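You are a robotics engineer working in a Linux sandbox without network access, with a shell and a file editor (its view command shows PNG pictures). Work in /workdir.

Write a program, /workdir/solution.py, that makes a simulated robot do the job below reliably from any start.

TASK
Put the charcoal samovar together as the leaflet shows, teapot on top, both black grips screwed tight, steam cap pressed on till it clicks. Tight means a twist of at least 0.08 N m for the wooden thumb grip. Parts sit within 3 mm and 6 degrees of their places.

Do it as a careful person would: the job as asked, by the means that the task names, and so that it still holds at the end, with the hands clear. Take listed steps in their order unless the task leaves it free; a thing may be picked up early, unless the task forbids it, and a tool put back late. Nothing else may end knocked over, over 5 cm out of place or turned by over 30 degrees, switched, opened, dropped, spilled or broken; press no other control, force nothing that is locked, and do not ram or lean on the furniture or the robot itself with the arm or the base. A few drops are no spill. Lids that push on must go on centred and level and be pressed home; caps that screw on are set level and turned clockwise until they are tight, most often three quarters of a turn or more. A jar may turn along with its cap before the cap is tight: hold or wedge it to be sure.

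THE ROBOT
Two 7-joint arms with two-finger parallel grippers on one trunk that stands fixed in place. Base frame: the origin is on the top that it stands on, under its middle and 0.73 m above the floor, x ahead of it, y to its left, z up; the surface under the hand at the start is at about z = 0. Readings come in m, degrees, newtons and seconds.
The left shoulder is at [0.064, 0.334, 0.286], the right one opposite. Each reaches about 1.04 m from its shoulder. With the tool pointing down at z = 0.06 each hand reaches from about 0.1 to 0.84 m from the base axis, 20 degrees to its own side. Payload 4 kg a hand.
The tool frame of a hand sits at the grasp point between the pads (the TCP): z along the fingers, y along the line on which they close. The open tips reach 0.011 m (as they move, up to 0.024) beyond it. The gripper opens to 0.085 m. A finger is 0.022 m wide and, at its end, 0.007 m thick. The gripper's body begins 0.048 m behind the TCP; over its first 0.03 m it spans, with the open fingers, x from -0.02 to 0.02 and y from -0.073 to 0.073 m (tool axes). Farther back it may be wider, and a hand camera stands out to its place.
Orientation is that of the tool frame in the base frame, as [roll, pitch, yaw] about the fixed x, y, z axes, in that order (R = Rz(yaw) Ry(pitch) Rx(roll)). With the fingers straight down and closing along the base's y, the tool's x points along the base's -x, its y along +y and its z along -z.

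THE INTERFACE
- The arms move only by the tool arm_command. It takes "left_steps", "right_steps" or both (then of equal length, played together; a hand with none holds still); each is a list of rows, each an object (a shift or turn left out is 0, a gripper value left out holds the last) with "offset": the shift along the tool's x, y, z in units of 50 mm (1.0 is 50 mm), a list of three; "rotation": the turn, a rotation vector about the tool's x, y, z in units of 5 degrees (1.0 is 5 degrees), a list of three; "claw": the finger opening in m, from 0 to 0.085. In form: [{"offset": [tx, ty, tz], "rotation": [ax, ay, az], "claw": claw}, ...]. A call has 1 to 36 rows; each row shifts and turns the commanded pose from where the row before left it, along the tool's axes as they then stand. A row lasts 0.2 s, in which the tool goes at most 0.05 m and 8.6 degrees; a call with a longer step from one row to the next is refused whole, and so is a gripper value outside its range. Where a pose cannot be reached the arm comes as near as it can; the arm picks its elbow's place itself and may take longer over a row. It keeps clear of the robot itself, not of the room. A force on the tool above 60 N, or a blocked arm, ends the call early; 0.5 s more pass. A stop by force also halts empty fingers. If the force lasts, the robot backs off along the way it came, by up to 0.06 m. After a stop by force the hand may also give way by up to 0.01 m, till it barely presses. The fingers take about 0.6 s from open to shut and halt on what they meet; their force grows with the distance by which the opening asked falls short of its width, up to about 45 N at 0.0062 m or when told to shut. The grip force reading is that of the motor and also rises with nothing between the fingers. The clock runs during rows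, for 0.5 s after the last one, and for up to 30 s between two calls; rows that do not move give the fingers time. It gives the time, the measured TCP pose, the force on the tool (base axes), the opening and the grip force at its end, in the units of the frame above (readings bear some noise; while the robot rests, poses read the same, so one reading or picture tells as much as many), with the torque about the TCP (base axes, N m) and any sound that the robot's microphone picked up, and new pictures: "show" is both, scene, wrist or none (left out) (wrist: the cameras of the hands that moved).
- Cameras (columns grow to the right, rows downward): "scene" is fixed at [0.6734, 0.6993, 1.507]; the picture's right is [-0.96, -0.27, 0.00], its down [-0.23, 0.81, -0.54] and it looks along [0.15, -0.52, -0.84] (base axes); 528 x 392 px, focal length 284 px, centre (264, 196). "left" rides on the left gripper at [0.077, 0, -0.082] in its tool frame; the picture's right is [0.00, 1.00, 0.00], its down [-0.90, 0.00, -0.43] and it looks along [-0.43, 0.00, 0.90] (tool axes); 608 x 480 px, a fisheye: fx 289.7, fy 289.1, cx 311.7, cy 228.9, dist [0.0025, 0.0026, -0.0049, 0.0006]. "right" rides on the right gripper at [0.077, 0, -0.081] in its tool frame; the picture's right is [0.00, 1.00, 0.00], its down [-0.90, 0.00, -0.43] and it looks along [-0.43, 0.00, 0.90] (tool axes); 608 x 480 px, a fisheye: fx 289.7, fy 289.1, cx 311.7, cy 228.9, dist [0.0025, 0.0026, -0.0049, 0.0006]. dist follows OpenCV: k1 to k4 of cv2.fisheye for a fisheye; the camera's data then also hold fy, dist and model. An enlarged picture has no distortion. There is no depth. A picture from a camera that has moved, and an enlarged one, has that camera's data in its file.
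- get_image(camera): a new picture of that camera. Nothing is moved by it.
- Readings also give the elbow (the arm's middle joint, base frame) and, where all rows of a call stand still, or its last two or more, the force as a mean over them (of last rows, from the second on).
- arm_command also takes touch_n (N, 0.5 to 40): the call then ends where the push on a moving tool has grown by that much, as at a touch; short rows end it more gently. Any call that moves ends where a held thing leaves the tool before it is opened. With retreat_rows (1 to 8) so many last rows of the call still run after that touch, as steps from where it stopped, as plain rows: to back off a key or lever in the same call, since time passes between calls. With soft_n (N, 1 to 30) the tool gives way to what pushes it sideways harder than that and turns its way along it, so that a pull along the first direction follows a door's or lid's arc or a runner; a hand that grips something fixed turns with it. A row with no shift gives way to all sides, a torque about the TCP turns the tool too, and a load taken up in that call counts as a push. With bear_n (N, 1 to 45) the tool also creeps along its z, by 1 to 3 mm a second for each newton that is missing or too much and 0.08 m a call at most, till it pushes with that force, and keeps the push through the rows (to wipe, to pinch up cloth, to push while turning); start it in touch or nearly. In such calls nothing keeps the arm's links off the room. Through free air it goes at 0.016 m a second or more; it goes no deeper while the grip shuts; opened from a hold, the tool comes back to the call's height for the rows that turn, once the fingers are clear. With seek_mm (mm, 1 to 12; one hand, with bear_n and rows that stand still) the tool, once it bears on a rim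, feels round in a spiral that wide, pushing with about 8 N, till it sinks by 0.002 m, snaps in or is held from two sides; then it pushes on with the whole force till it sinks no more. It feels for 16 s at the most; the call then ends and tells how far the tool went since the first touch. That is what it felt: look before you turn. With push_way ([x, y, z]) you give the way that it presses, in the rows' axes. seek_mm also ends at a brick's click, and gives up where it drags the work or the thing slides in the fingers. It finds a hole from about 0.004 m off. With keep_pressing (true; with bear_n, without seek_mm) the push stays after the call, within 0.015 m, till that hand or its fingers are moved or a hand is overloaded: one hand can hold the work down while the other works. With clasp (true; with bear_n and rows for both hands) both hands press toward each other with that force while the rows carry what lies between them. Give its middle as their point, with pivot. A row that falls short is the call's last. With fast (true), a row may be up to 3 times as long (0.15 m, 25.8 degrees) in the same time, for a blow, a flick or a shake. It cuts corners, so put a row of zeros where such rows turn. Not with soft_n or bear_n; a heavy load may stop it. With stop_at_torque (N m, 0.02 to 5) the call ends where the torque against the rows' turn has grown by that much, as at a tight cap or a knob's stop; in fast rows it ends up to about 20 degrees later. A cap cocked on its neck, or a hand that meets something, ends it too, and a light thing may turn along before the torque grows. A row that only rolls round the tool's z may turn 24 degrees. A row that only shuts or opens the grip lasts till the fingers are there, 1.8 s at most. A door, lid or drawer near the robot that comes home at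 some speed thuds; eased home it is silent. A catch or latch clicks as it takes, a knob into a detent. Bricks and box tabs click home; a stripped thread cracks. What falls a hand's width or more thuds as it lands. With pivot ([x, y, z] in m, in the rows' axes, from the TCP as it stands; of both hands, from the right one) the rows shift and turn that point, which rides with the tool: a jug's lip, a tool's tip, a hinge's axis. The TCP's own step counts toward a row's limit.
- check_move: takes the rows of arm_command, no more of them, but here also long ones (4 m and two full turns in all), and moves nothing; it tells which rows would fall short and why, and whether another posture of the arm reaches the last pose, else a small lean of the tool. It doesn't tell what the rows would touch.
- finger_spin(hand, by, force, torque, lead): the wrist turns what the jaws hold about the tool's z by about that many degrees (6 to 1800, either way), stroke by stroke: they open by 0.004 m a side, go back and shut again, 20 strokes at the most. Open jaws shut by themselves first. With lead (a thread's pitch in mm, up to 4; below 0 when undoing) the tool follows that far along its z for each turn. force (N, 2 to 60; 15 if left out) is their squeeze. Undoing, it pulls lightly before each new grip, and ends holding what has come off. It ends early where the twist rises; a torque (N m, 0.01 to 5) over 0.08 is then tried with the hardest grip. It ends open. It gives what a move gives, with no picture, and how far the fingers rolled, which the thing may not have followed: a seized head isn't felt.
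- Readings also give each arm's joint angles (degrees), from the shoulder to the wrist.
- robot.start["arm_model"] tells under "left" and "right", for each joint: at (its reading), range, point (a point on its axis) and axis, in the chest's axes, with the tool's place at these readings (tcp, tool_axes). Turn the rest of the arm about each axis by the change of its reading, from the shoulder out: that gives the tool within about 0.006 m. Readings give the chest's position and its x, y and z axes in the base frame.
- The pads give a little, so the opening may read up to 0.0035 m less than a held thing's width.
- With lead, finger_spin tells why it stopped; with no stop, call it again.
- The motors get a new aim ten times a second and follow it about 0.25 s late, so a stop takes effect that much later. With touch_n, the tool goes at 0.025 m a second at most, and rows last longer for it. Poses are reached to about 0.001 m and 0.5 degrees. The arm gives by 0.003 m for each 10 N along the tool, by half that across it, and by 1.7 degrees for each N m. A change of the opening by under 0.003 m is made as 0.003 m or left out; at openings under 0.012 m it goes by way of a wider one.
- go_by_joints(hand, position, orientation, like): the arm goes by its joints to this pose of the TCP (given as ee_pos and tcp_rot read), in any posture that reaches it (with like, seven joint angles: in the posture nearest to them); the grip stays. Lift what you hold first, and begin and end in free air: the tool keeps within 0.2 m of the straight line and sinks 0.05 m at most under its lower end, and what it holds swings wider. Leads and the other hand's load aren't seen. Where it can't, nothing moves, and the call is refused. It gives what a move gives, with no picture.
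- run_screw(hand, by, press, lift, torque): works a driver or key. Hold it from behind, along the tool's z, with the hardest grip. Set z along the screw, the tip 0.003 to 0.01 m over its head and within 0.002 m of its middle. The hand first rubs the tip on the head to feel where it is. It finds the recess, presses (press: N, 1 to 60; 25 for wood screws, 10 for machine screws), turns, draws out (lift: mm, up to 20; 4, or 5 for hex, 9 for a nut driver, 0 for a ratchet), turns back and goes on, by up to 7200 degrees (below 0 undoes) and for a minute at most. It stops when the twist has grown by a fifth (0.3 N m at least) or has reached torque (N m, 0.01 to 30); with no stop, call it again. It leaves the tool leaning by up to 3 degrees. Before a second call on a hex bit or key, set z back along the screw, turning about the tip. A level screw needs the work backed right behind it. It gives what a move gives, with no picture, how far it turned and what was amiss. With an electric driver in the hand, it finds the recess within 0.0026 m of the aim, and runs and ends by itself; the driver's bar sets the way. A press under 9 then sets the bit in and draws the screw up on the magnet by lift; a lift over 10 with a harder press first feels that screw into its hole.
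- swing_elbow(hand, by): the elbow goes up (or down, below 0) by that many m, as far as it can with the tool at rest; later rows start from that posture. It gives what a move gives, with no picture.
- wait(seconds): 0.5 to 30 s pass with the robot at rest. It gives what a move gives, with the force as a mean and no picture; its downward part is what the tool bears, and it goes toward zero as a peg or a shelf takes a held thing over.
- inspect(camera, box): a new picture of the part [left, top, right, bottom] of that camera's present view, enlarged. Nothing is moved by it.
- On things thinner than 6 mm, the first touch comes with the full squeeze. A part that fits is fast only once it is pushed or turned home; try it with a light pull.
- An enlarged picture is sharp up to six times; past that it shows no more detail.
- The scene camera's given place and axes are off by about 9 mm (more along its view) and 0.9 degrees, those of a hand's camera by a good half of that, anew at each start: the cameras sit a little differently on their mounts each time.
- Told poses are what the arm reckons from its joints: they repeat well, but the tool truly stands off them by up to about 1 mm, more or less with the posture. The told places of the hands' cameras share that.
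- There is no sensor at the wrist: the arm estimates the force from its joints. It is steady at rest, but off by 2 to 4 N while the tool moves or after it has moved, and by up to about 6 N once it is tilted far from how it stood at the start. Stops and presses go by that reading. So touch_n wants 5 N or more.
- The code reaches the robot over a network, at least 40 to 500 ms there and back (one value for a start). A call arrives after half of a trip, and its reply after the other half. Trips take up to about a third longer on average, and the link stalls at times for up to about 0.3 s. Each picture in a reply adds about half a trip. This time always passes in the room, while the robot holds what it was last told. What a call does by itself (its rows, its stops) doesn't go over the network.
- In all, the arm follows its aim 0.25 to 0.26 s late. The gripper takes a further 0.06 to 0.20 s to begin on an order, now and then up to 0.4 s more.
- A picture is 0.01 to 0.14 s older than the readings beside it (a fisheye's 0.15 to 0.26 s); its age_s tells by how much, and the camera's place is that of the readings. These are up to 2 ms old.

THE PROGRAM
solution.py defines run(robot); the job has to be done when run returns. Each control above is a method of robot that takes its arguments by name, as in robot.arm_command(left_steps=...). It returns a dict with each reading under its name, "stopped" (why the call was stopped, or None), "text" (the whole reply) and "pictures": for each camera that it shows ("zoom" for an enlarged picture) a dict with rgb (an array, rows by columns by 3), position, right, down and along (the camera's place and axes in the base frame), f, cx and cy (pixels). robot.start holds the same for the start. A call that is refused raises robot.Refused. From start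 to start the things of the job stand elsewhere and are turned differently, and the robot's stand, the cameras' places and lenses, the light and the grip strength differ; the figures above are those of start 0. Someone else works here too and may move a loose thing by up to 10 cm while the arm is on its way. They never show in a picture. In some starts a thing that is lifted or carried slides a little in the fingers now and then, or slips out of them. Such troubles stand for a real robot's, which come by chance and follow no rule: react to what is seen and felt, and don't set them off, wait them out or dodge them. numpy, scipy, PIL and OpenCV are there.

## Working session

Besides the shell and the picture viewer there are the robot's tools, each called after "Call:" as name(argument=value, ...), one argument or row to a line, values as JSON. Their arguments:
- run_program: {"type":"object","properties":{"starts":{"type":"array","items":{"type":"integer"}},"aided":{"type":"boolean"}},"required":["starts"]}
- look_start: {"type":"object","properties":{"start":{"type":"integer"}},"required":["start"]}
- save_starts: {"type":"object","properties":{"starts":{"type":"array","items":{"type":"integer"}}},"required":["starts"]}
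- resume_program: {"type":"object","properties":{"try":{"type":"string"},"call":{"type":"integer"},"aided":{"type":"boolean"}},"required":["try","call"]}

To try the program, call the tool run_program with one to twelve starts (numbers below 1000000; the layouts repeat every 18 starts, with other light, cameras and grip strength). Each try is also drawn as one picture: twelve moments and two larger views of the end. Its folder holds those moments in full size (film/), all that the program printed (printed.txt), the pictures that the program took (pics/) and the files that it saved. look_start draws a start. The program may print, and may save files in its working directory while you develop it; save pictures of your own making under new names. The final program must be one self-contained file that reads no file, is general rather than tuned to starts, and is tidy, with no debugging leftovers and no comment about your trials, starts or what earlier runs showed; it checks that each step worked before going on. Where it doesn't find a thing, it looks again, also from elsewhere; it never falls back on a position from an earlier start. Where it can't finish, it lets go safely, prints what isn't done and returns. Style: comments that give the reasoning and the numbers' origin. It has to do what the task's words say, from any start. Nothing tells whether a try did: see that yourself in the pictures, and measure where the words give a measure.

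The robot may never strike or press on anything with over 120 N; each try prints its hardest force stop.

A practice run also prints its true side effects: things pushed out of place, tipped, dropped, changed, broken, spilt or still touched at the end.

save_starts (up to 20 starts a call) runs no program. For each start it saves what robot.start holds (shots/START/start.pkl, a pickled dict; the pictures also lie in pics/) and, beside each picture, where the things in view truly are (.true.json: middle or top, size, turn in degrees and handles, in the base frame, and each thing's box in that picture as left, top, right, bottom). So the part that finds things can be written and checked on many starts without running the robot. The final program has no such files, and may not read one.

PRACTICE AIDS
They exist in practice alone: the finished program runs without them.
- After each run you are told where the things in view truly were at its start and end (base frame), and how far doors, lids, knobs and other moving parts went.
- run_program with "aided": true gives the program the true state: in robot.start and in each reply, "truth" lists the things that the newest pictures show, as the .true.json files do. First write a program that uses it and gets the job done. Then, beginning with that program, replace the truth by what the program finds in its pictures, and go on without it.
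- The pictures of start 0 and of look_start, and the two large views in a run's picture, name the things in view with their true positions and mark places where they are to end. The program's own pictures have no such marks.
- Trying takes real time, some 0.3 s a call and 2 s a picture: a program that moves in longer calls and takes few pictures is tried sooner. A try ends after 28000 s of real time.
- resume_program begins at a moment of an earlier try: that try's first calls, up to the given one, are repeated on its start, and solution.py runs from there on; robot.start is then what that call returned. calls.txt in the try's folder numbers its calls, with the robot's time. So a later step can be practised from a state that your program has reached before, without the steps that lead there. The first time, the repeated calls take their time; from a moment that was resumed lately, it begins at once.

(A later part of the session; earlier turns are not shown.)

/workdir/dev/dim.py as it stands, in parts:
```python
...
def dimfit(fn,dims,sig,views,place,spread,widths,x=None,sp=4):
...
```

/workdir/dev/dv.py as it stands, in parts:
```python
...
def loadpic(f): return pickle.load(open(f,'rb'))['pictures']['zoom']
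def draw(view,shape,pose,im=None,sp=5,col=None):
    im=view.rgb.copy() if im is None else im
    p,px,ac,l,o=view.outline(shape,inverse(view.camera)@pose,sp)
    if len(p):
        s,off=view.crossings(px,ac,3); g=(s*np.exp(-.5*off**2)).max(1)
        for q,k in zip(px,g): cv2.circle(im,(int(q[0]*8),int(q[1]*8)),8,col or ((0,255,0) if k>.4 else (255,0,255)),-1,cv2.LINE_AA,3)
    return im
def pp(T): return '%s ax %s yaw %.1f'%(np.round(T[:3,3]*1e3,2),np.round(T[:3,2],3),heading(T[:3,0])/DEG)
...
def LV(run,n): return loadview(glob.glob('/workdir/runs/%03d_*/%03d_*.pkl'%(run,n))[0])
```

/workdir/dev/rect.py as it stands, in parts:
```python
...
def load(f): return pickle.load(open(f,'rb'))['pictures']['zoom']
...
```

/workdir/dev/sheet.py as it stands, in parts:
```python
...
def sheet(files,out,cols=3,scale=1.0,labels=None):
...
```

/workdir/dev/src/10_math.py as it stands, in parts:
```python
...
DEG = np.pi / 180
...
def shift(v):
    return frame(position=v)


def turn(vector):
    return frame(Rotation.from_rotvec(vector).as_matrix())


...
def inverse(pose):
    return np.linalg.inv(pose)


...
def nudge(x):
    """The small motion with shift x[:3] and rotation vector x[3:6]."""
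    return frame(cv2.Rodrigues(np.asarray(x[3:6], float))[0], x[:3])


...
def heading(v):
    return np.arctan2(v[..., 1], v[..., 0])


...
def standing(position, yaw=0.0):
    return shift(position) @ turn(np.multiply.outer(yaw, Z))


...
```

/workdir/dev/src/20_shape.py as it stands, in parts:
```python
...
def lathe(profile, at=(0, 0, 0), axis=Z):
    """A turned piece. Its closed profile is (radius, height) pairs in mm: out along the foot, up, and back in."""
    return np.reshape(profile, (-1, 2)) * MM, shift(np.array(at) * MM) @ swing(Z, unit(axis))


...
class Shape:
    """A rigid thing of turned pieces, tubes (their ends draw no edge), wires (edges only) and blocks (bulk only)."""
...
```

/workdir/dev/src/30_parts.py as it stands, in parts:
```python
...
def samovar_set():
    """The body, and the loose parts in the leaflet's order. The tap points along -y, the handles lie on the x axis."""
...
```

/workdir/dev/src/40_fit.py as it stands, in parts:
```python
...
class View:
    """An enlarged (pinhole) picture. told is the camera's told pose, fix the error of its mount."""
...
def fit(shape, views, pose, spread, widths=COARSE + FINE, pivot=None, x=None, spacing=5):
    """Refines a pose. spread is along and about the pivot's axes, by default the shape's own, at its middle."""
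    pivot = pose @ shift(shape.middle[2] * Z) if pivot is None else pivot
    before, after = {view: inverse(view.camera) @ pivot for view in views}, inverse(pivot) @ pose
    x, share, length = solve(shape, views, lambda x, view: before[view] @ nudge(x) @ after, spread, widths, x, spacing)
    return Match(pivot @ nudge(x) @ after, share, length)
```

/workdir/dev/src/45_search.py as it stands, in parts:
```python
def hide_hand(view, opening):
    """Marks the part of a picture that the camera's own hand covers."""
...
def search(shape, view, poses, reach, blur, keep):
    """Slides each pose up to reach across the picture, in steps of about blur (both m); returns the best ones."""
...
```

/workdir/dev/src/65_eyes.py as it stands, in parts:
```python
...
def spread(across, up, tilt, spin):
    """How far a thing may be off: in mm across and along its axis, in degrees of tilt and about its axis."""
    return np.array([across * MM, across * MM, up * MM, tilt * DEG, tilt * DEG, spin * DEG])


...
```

View /workdir/viz/a.png

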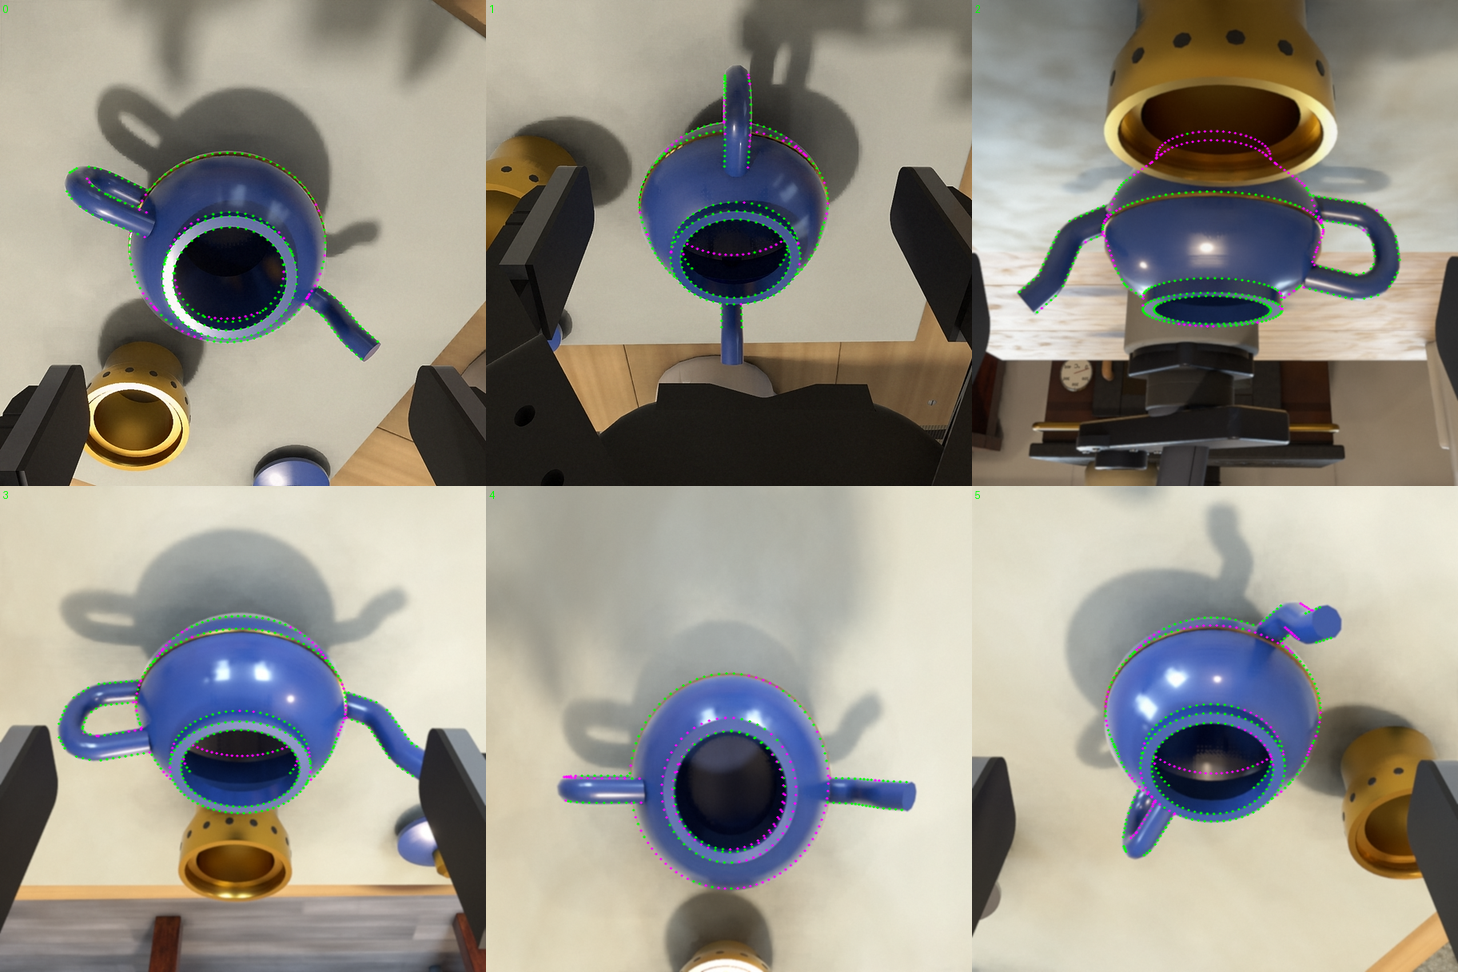

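```bash
cd /workdir; export OMP_NUM_THREADS=1; cat > dev/t6.py <<'E'
exec(open('dev/dim.py').read())
def V7(n): return View(loadpic('runs/007_start11/'+n+'.pkl'))
V=[LV(11,n) for n in(17,21,18,22,20,24)]+[V7('s0_grip'),V7('s1_grip')]
ims=[np.clip(255*(v.rgb/255.)**.55,0,255).astype(np.uint8) for v in V]
sheet(ims,'viz/a.png',4,.75)
E
python dev/t6.py
```

```text
(no output)
```

View /workdir/viz/a.png

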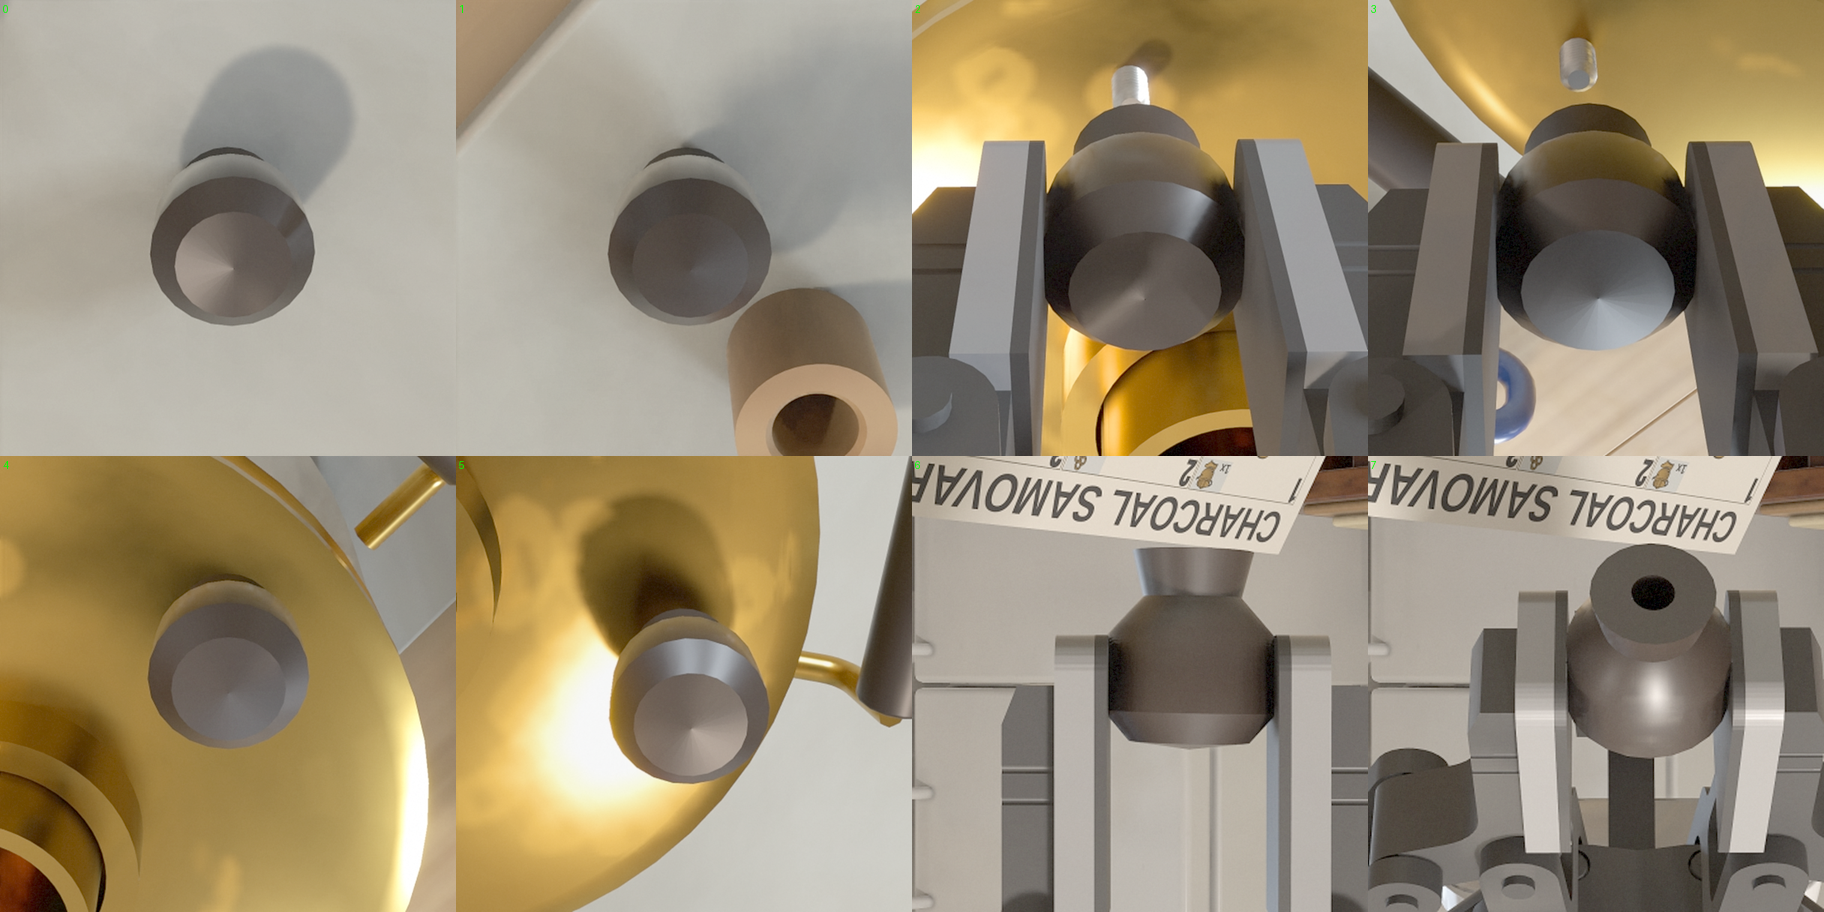

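```bash
cd /workdir; export OMP_NUM_THREADS=1; cat > dev/t6.py <<'E'
exec(open('dev/dim.py').read())
def V7(n): return View(loadpic('runs/007_start11/'+n+'.pkl'))
V=[LV(11,n) for n in(17,21,18,22,20,24)]+[V7('s0_grip'),V7('s1_grip')]
def fn(r0,rn,zn,ra,za,r,z1,z2,rt,zt,h,rb): return Shape([lathe([rb,0,r0,0,rn,zn,ra,za,r,z1,r,z2,rt,zt,0,h,0,10,rb,10])])
d=dict(r0=8,rn=6.6,zn=6,ra=9.4,za=9,r=11.4,z1=12,z2=22,rt=8,zt=25.4,h=26,rb=2.7)
sh=fn(**d); P=[]; S=[]
Q=np.array([.42,0,.33])
for i,v in enumerate(V):
    v.i=i
    if i<2: T=standing([*v.d['pose'][:2,3],.012]); s=spread(2,.1,0,0)
    elif i<4: T=v.d['prior']@shift([0,0,-.0006]); s=spread(1,.3,.3,0)
    elif i<6: T=standing([*v.d['pose'][:2,3],.1825]); s=spread(2,.7,0,0)
    else:
        T=shift(Q)@turn(X*(0,55)[i-6]*DEG)@shift([0,0,-.013]); T=search(sh,v,[T],.012,.0005,1)[0]; s=spread(3,3,1,0)
    P.append(fit(sh,[v],T,s).pose); S+=list(s)
place=lambda x,v: inverse(v.camera)@P[v.i]@nudge(x[6*v.i:6*v.i+6])
x,d=dimfit(fn,d,{k:1 for k in d}|{'h':0,'za':0},V,place,S,(8,8,6,6,5,4,4,3,3,2,2,2,1.5,1.5,1,1))
ims=[]
for v in V:
    T=P[v.i]@nudge(x[6*v.i:6*v.i+6]); ims.append(draw(v,fn(**d),T,np.clip(255*(v.rgb/255.)**.55,0,255).astype(np.uint8),sp=7)); print(pp(T), pp(inverse(v.d['prior'])@T) if hasattr(v,'d') else '')
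sheet(ims,'viz/a.png',4,.75)
E
python dev/t6.py
```

```text
0.64/0.49 0.65/0.46 0.62/0.62 0.65/0.58 0.66/0.54 0.64/0.58 0.59/0.69 0.62/0.44
r0=8.00(0.01), rn=6.53(0.02), zn=6.07(0.02), ra=9.09(0.05), r=11.50(0.01), z1=12.25(0.04), z2=21.19(0.03), rt=8.01(0.01), zt=25.26(0.03), rb=2.75(0.02)
[ 616.74 -129.49   11.61] ax [0. 0. 1.] yaw 0.0 [ 0.35 -0.36 -0.39] ax [0. 0. 1.] yaw 60.0
[ 700.05 -109.73   11.79] ax [0. 0. 1.] yaw 0.0 [ 0.32 -0.57 -0.21] ax [0. 0. 1.] yaw 17.0
[ 473.32 -163.53  204.81] ax [-0.011  0.033  0.999] yaw -59.8 [-0.28 -0.14 -0.69] ax [-0.029  0.     1.   ] yaw -0.0
[394.83 -84.16 205.7 ] ax [-0.02  -0.005  1.   ] yaw -15.0 [-0.08  0.15 -0.67] ax [-0.026 -0.01   1.   ] yaw -0.0
[ 469.55 -166.26  182.41] ax [0. 0. 1.] yaw 0.0 [ 3.22 -0.36 -3.48] ax [0.011 0.027 1.   ] yaw 3.6
[401.65 -79.03 182.19] ax [0. 0. 1.] yaw 0.0 [-1.16  0.05 -2.39] ax [ 0.031 -0.024  0.999] yaw 140.8
[426.76  -6.39 311.95] ax [-0.016 -0.014  1.   ] yaw 1.8 
[427.01   3.75 317.9 ] ax [-0.016 -0.827  0.562] yaw -0.1 
```

View /workdir/viz/a.png

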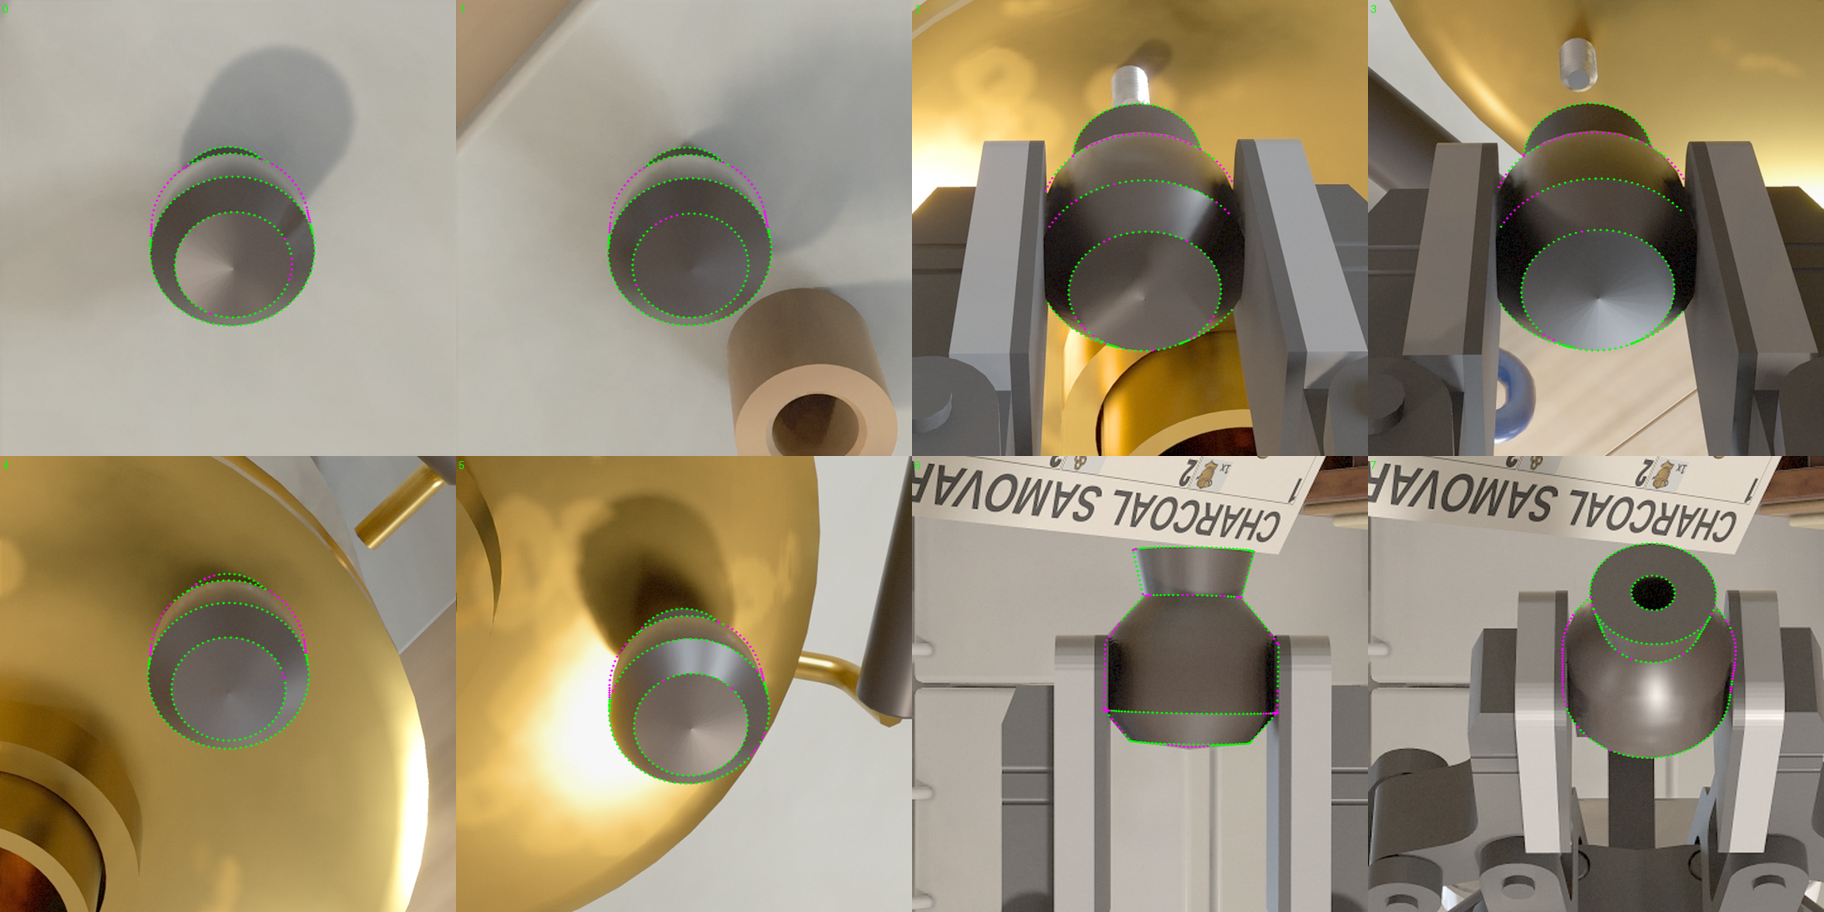

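```bash
cd /workdir; export OMP_NUM_THREADS=1; sed -i 's/def fn(r0,rn,zn,ra,za,r,z1,z2,rt,zt,h,rb): .*/def fn(r0,rn,zn,ra,za,r,z1,z2,rt,zt,h,rb): return Shape([lathe([rb,0,r0,0,rn,zn,ra,z1,r,z2,rt,zt,0,h,0,10,rb,10])])/; s/ra=9.4,za=9,r=11.4,z1=12,z2=22/ra=11,za=9,r=11.5,z1=12,z2=21/' dev/t6.py; python dev/t6.py
cat > dev/t7.py <<'E'
exec(open('dev/dim.py').read())
x8,_,_=pickle.load(open('viz/cal8b.pkl','rb')); F8={'r':nudge(x8[6:12]),'l':nudge(x8[12:18])}
def V8(n): v=View(loadpic('runs/008_start29/'+n+'.pkl'),F8[n[0]]); hide_hand(v,.085); return v
def V7(n): return View(loadpic('runs/007_start11/'+n+'.pkl'))
body,parts=samovar_set()
V=[LV(11,n) for n in(13,14,16,19)]+[V8('r_cover_%d'%i) for i in range(3)]+[V7('s0_cover'),V7('s1_cover')]
def fn(sk,z1,r,z2,z3,z4,rc,h,ri,sx,sr,sz,vy,vr,vz,si,st,vt):
    return Shape([lathe([ri,z1,si,z1,si,0,sk,0,sk,z1,r,z1,r,z2,60,z4,rc,z3,rc,h,ri,h])]+[lathe([0,9,sr,9,sr,sz-.8,st,sz,0,sz],(s*sx,0,0)) for s in(-1,1)]+[lathe([0,9,vr,9,vr,vz-1,vt,vz,0,vz],(0,-vy,0))])
d=dict(sk=67.3,z1=5,r=74,z2=8,z3=11.5,z4=10,rc=25,h=25.5,ri=19.8,sx=55,sr=2.4,sz=18.3,vy=55,vr=4.3,vz=19.2,si=64.5,st=1.6,vt=3.3)
sh=fn(**d); P=[]; S=[]; Q=np.array([.42,0,.33])
for i,v in enumerate(V):
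    v.i=i
    if i==0: T=standing([*v.d['pose'][:2,3],.012],heading(v.d['pose'][:3,0])); s=spread(2,.3,0,1)
    elif i<4: T=v.d['pose']; s=spread(1,1,.3,1)
    elif i<7: T=standing([.572,-.247,.012],134*DEG); s=spread(2,.3,0,1)
    else:
        T=shift(Q)@turn(X*(0,55)[i-7]*DEG)@turn(Z*194*DEG)@shift([0,0,-.013]); T=search(sh,v,[T],.012,.0008,1)[0]; s=spread(3,3,1,2)
    if i in(2,3): v.blockers=[(body.shape,inverse(v.camera)@dict(v.d['things'])['samovar body'])]
    P.append(fit(sh,[v],T,s).pose); S+=list(s)
place=lambda x,v: inverse(v.camera)@P[v.i]@nudge(x[6*v.i:6*v.i+6])
x,d=dimfit(fn,d,{k:.7 for k in d}|{'r':0},V,place,S,(4,4,3,3,2,2,2,1.5,1.5,1,1))
ims=[]
for v in V:
    T=P[v.i]@nudge(x[6*v.i:6*v.i+6]); ims.append(draw(v,fn(**d),T,sp=7)); print(pp(T))
sheet(ims,'viz/a.png',3,.9)
E
python dev/t7.py
```

```text
0.70/0.32 0.70/0.32 0.68/0.35 0.71/0.32 0.73/0.34 0.72/0.37 0.62/0.55 0.66/0.41
r0=7.99(0.01), rn=6.53(0.02), zn=6.03(0.02), ra=10.94(0.01), r=11.48(0.01), z1=10.97(0.04), z2=21.14(0.03), rt=7.99(0.01), zt=25.19(0.03), rb=2.74(0.02)
[ 616.8  -129.57   11.86] ax [0. 0. 1.] yaw 0.0 [ 0.46 -0.35 -0.14] ax [0. 0. 1.] yaw 60.0
[ 700.2  -109.72   12.12] ax [0. 0. 1.] yaw 0.0 [ 0.46 -0.52  0.12] ax [0. 0. 1.] yaw 17.0
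[ 473.38 -163.61  205.02] ax [-0.011  0.033  0.999] yaw -59.8 [-0.18 -0.13 -0.48] ax [-0.029 -0.     1.   ] yaw 0.0
[394.94 -84.15 205.9 ] ax [-0.021 -0.005  1.   ] yaw -15.0 [ 0.01  0.19 -0.46] ax [-0.026 -0.01   1.   ] yaw -0.0
[ 469.85 -166.26  183.06] ax [0. 0. 1.] yaw 0.0 [ 3.52 -0.33 -2.82] ax [0.011 0.027 1.   ] yaw 3.6
[401.51 -79.28 182.81] ax [0. 0. 1.] yaw 0.0 [-0.88  0.14 -1.78] ax [ 0.031 -0.024  0.999] yaw 140.8
[426.73  -5.96 312.08] ax [-0.018 -0.004  1.   ] yaw 1.7 
[427.     3.96 317.92] ax [-0.017 -0.826  0.563] yaw -0.2 
0.70/0.35 0.62/0.52 0.65/0.32 0.57/0.62 0.70/0.31 0.66/0.44 0.66/0.46 0.63/0.46 0.54/0.80
sk=67.30(0.02), z1=4.61(0.03), z2=7.56(0.03), z3=10.64(0.06), z4=10.78(0.10), rc=25.03(0.02), h=24.63(0.04), ri=19.81(0.02), sx=55.20(0.04), sr=2.40(0.04), sz=18.49(0.08), vy=54.99(0.06), vr=3.86(0.06), vz=17.66(0.09), si=65.44(0.03), st=1.49(0.05), vt=4.26(0.05)
[ 615.26 -321.32   13.7 ] ax [0. 0. 1.] yaw -44.1
[ 435.23 -124.81  224.81] ax [-0.   -0.01  1.  ] yaw 134.8
[ 434.14 -124.62  172.36] ax [0.    0.001 1.   ] yaw 135.2
[ 434.06 -124.18  172.46] ax [ 0.001 -0.001  1.   ] yaw 135.9
[ 571.57 -247.38   12.67] ax [0. 0. 1.] yaw 133.8
[ 572.1  -247.3    12.44] ax [0. 0. 1.] yaw 133.8
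[ 571.62 -247.38   12.72] ax [0. 0. 1.] yaw 133.9
[427.22  -5.81 311.81] ax [ 0.008 -0.011  1.   ] yaw -165.7
[426.96   3.59 317.36] ax [ 0.012 -0.823  0.568] yaw -170.5
```

View /workdir/viz/a.png

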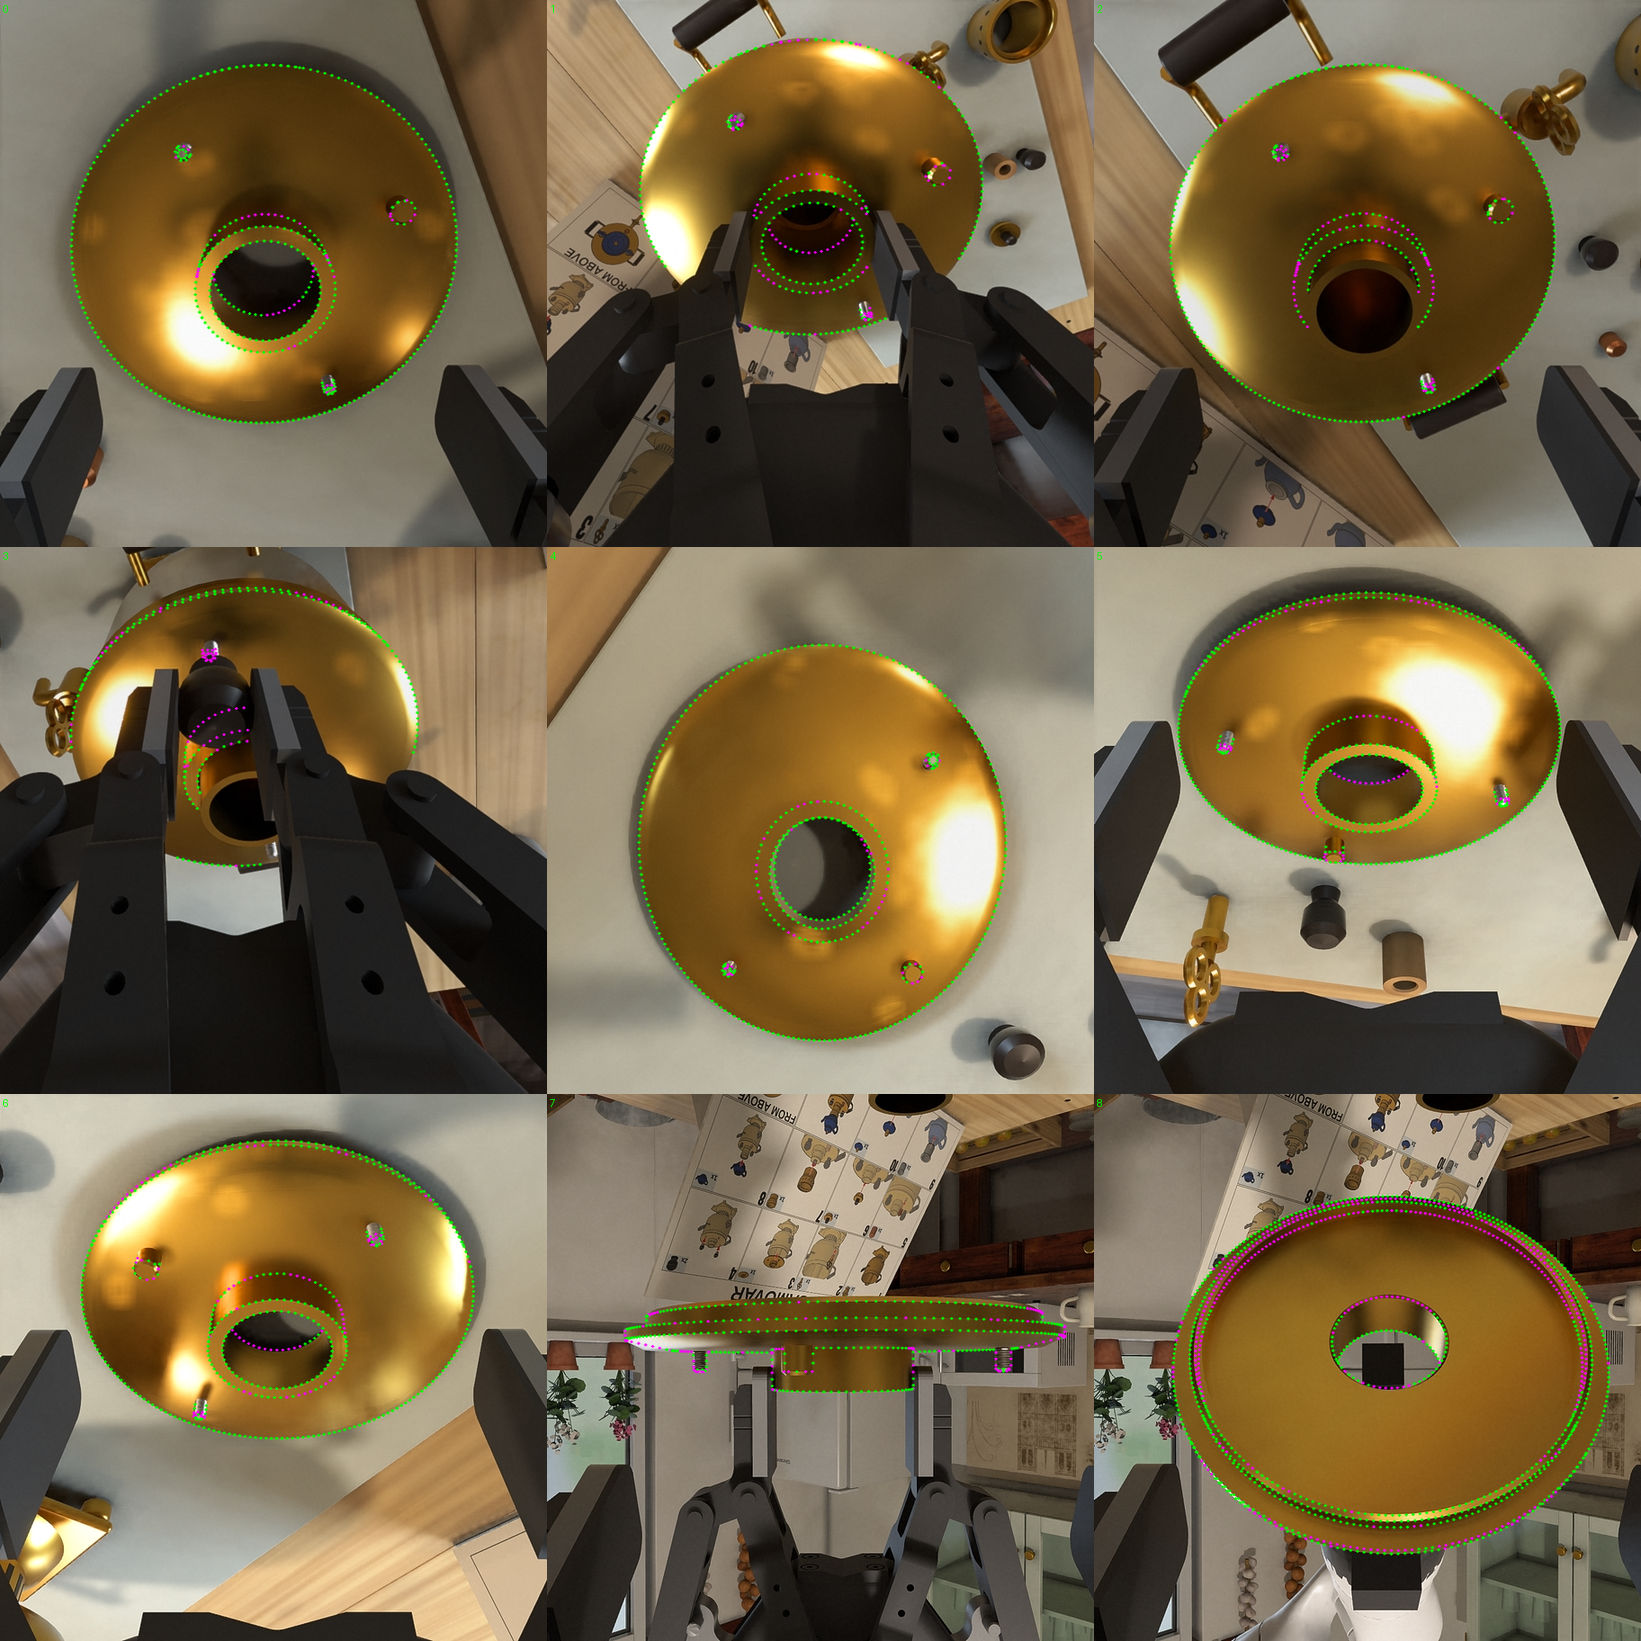

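```bash
cd /workdir; export OMP_NUM_THREADS=1; cat > dev/t8.py <<'E'
exec(open('dev/dim.py').read())
x8,_,_=pickle.load(open('viz/cal8b.pkl','rb')); F8={'r':nudge(x8[6:12]),'l':nudge(x8[12:18])}
def V8(n): v=View(loadpic('runs/008_start29/'+n+'.pkl'),F8[n[0]]); hide_hand(v,.085); return v
def V7(n): return View(loadpic('runs/007_start11/'+n+'.pkl'))
body,parts=samovar_set()
V=[LV(11,n) for n in(9,10,12)]+[V8('r_key_1'),V7('s0_key'),V7('s1_key')]
def ring(R,a,b,c,at): return lathe([R-a,0,R-c,-b,R+c,-b,R+a,0,R+c,b,R-c,b],at,Y)
def fn(p,c,z1,rc,z2,rn,z3,R,a,b,cc,cx,cz,tz,pc): return Shape([lathe([0,0,pc,0,p,c,p,z1,rc,z1,rc,z2,rn,z2,rn,z3,0,z3])]+[ring(R,a,b,cc,q) for q in((-cx,0,cz),(cx,0,cz),(0,0,tz))])
d=dict(p=5.5,c=1.5,pc=4,z1=20,rc=9,z2=24,rn=4,z3=32,R=6.95,a=2.5,b=2.17,cc=1.25,cx=8,cz=38,tz=50)
sh=fn(**d); P=[]; S=[]; Q=np.array([.42,0,.33])
for i,v in enumerate(V):
    v.i=i
    if i==0: T=standing([*v.d['pose'][:2,3],.012],heading(v.d['pose'][:3,0])); s=spread(2,.2,0,1)
    elif i==1: T=v.d['prior']; s=spread(1,.5,.5,.5)
    elif i==2: T=v.d['pose']; s=spread(1,.5,.5,2)
    elif i==3: T=standing([.701,-.183,.012],73*DEG); s=spread(2,.3,0,1)
    else:
        T=shift(Q)@turn(X*(0,55)[i-4]*DEG)@turn(Z*90*DEG)@shift([0,0,-.03]); T=search(sh,v,[T],.012,.0006,1)[0]; s=spread(3,3,1,2)
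    if i==2: v.blockers=[(body.shape,inverse(v.camera)@dict(v.d['things'])['samovar body'])]
    P.append(fit(sh,[v],T,s).pose); S+=list(s)
place=lambda x,v: inverse(v.camera)@P[v.i]@nudge(x[6*v.i:6*v.i+6])
x,d=dimfit(fn,d,{k:.7 for k in d},V,place,S,(4,4,3,3,2,2,2,1.5,1.5,1,1))
ims=[]
for v in V:
    T=P[v.i]@nudge(x[6*v.i:6*v.i+6]); ims.append(draw(v,fn(**d),T,sp=7)); print(pp(T), pp(inverse(v.d['prior'])@T) if hasattr(v,'d') else '')
sheet(ims,'viz/a.png',3,.9)
E
python dev/t8.py
```

```text
0.59/0.78 0.55/0.62 0.57/0.52 0.61/0.36 0.63/0.67 0.67/0.52
p=5.47(0.01), c=1.51(0.04), pc=4.00(0.03), z1=20.06(0.05), rc=8.97(0.01), z2=24.12(0.05), rn=3.89(0.02), z3=32.15(0.07), R=6.90(0.01), a=2.51(0.02), b=2.20(0.01), cc=1.24(0.01), cx=7.96(0.02), cz=38.17(0.06), tz=50.24(0.07)
[663.25 -82.5   12.35] ax [0. 0. 1.] yaw -47.7 [ 0.59 -0.06  0.35] ax [0. 0. 1.] yaw 0.3
[504.66 -53.16 125.87] ax [ 0.006 -0.011  1.   ] yaw -44.7 [0.37 0.53 0.41] ax [0.011 0.    1.   ] yaw 0.6
[504.16 -54.11  90.38] ax [-0.002 -0.     1.   ] yaw -42.8 [ 0.34 -0.08  0.19] ax [ 0.    -0.002  1.   ] yaw 1.9
[ 701.08 -182.96   10.94] ax [0. 0. 1.] yaw 73.5 
[426.21  -5.66 293.7 ] ax [ 0.005 -0.005  1.   ] yaw 91.1 
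[426.65  19.33 308.29] ax [ 0.011 -0.824  0.567] yaw 91.3 
```

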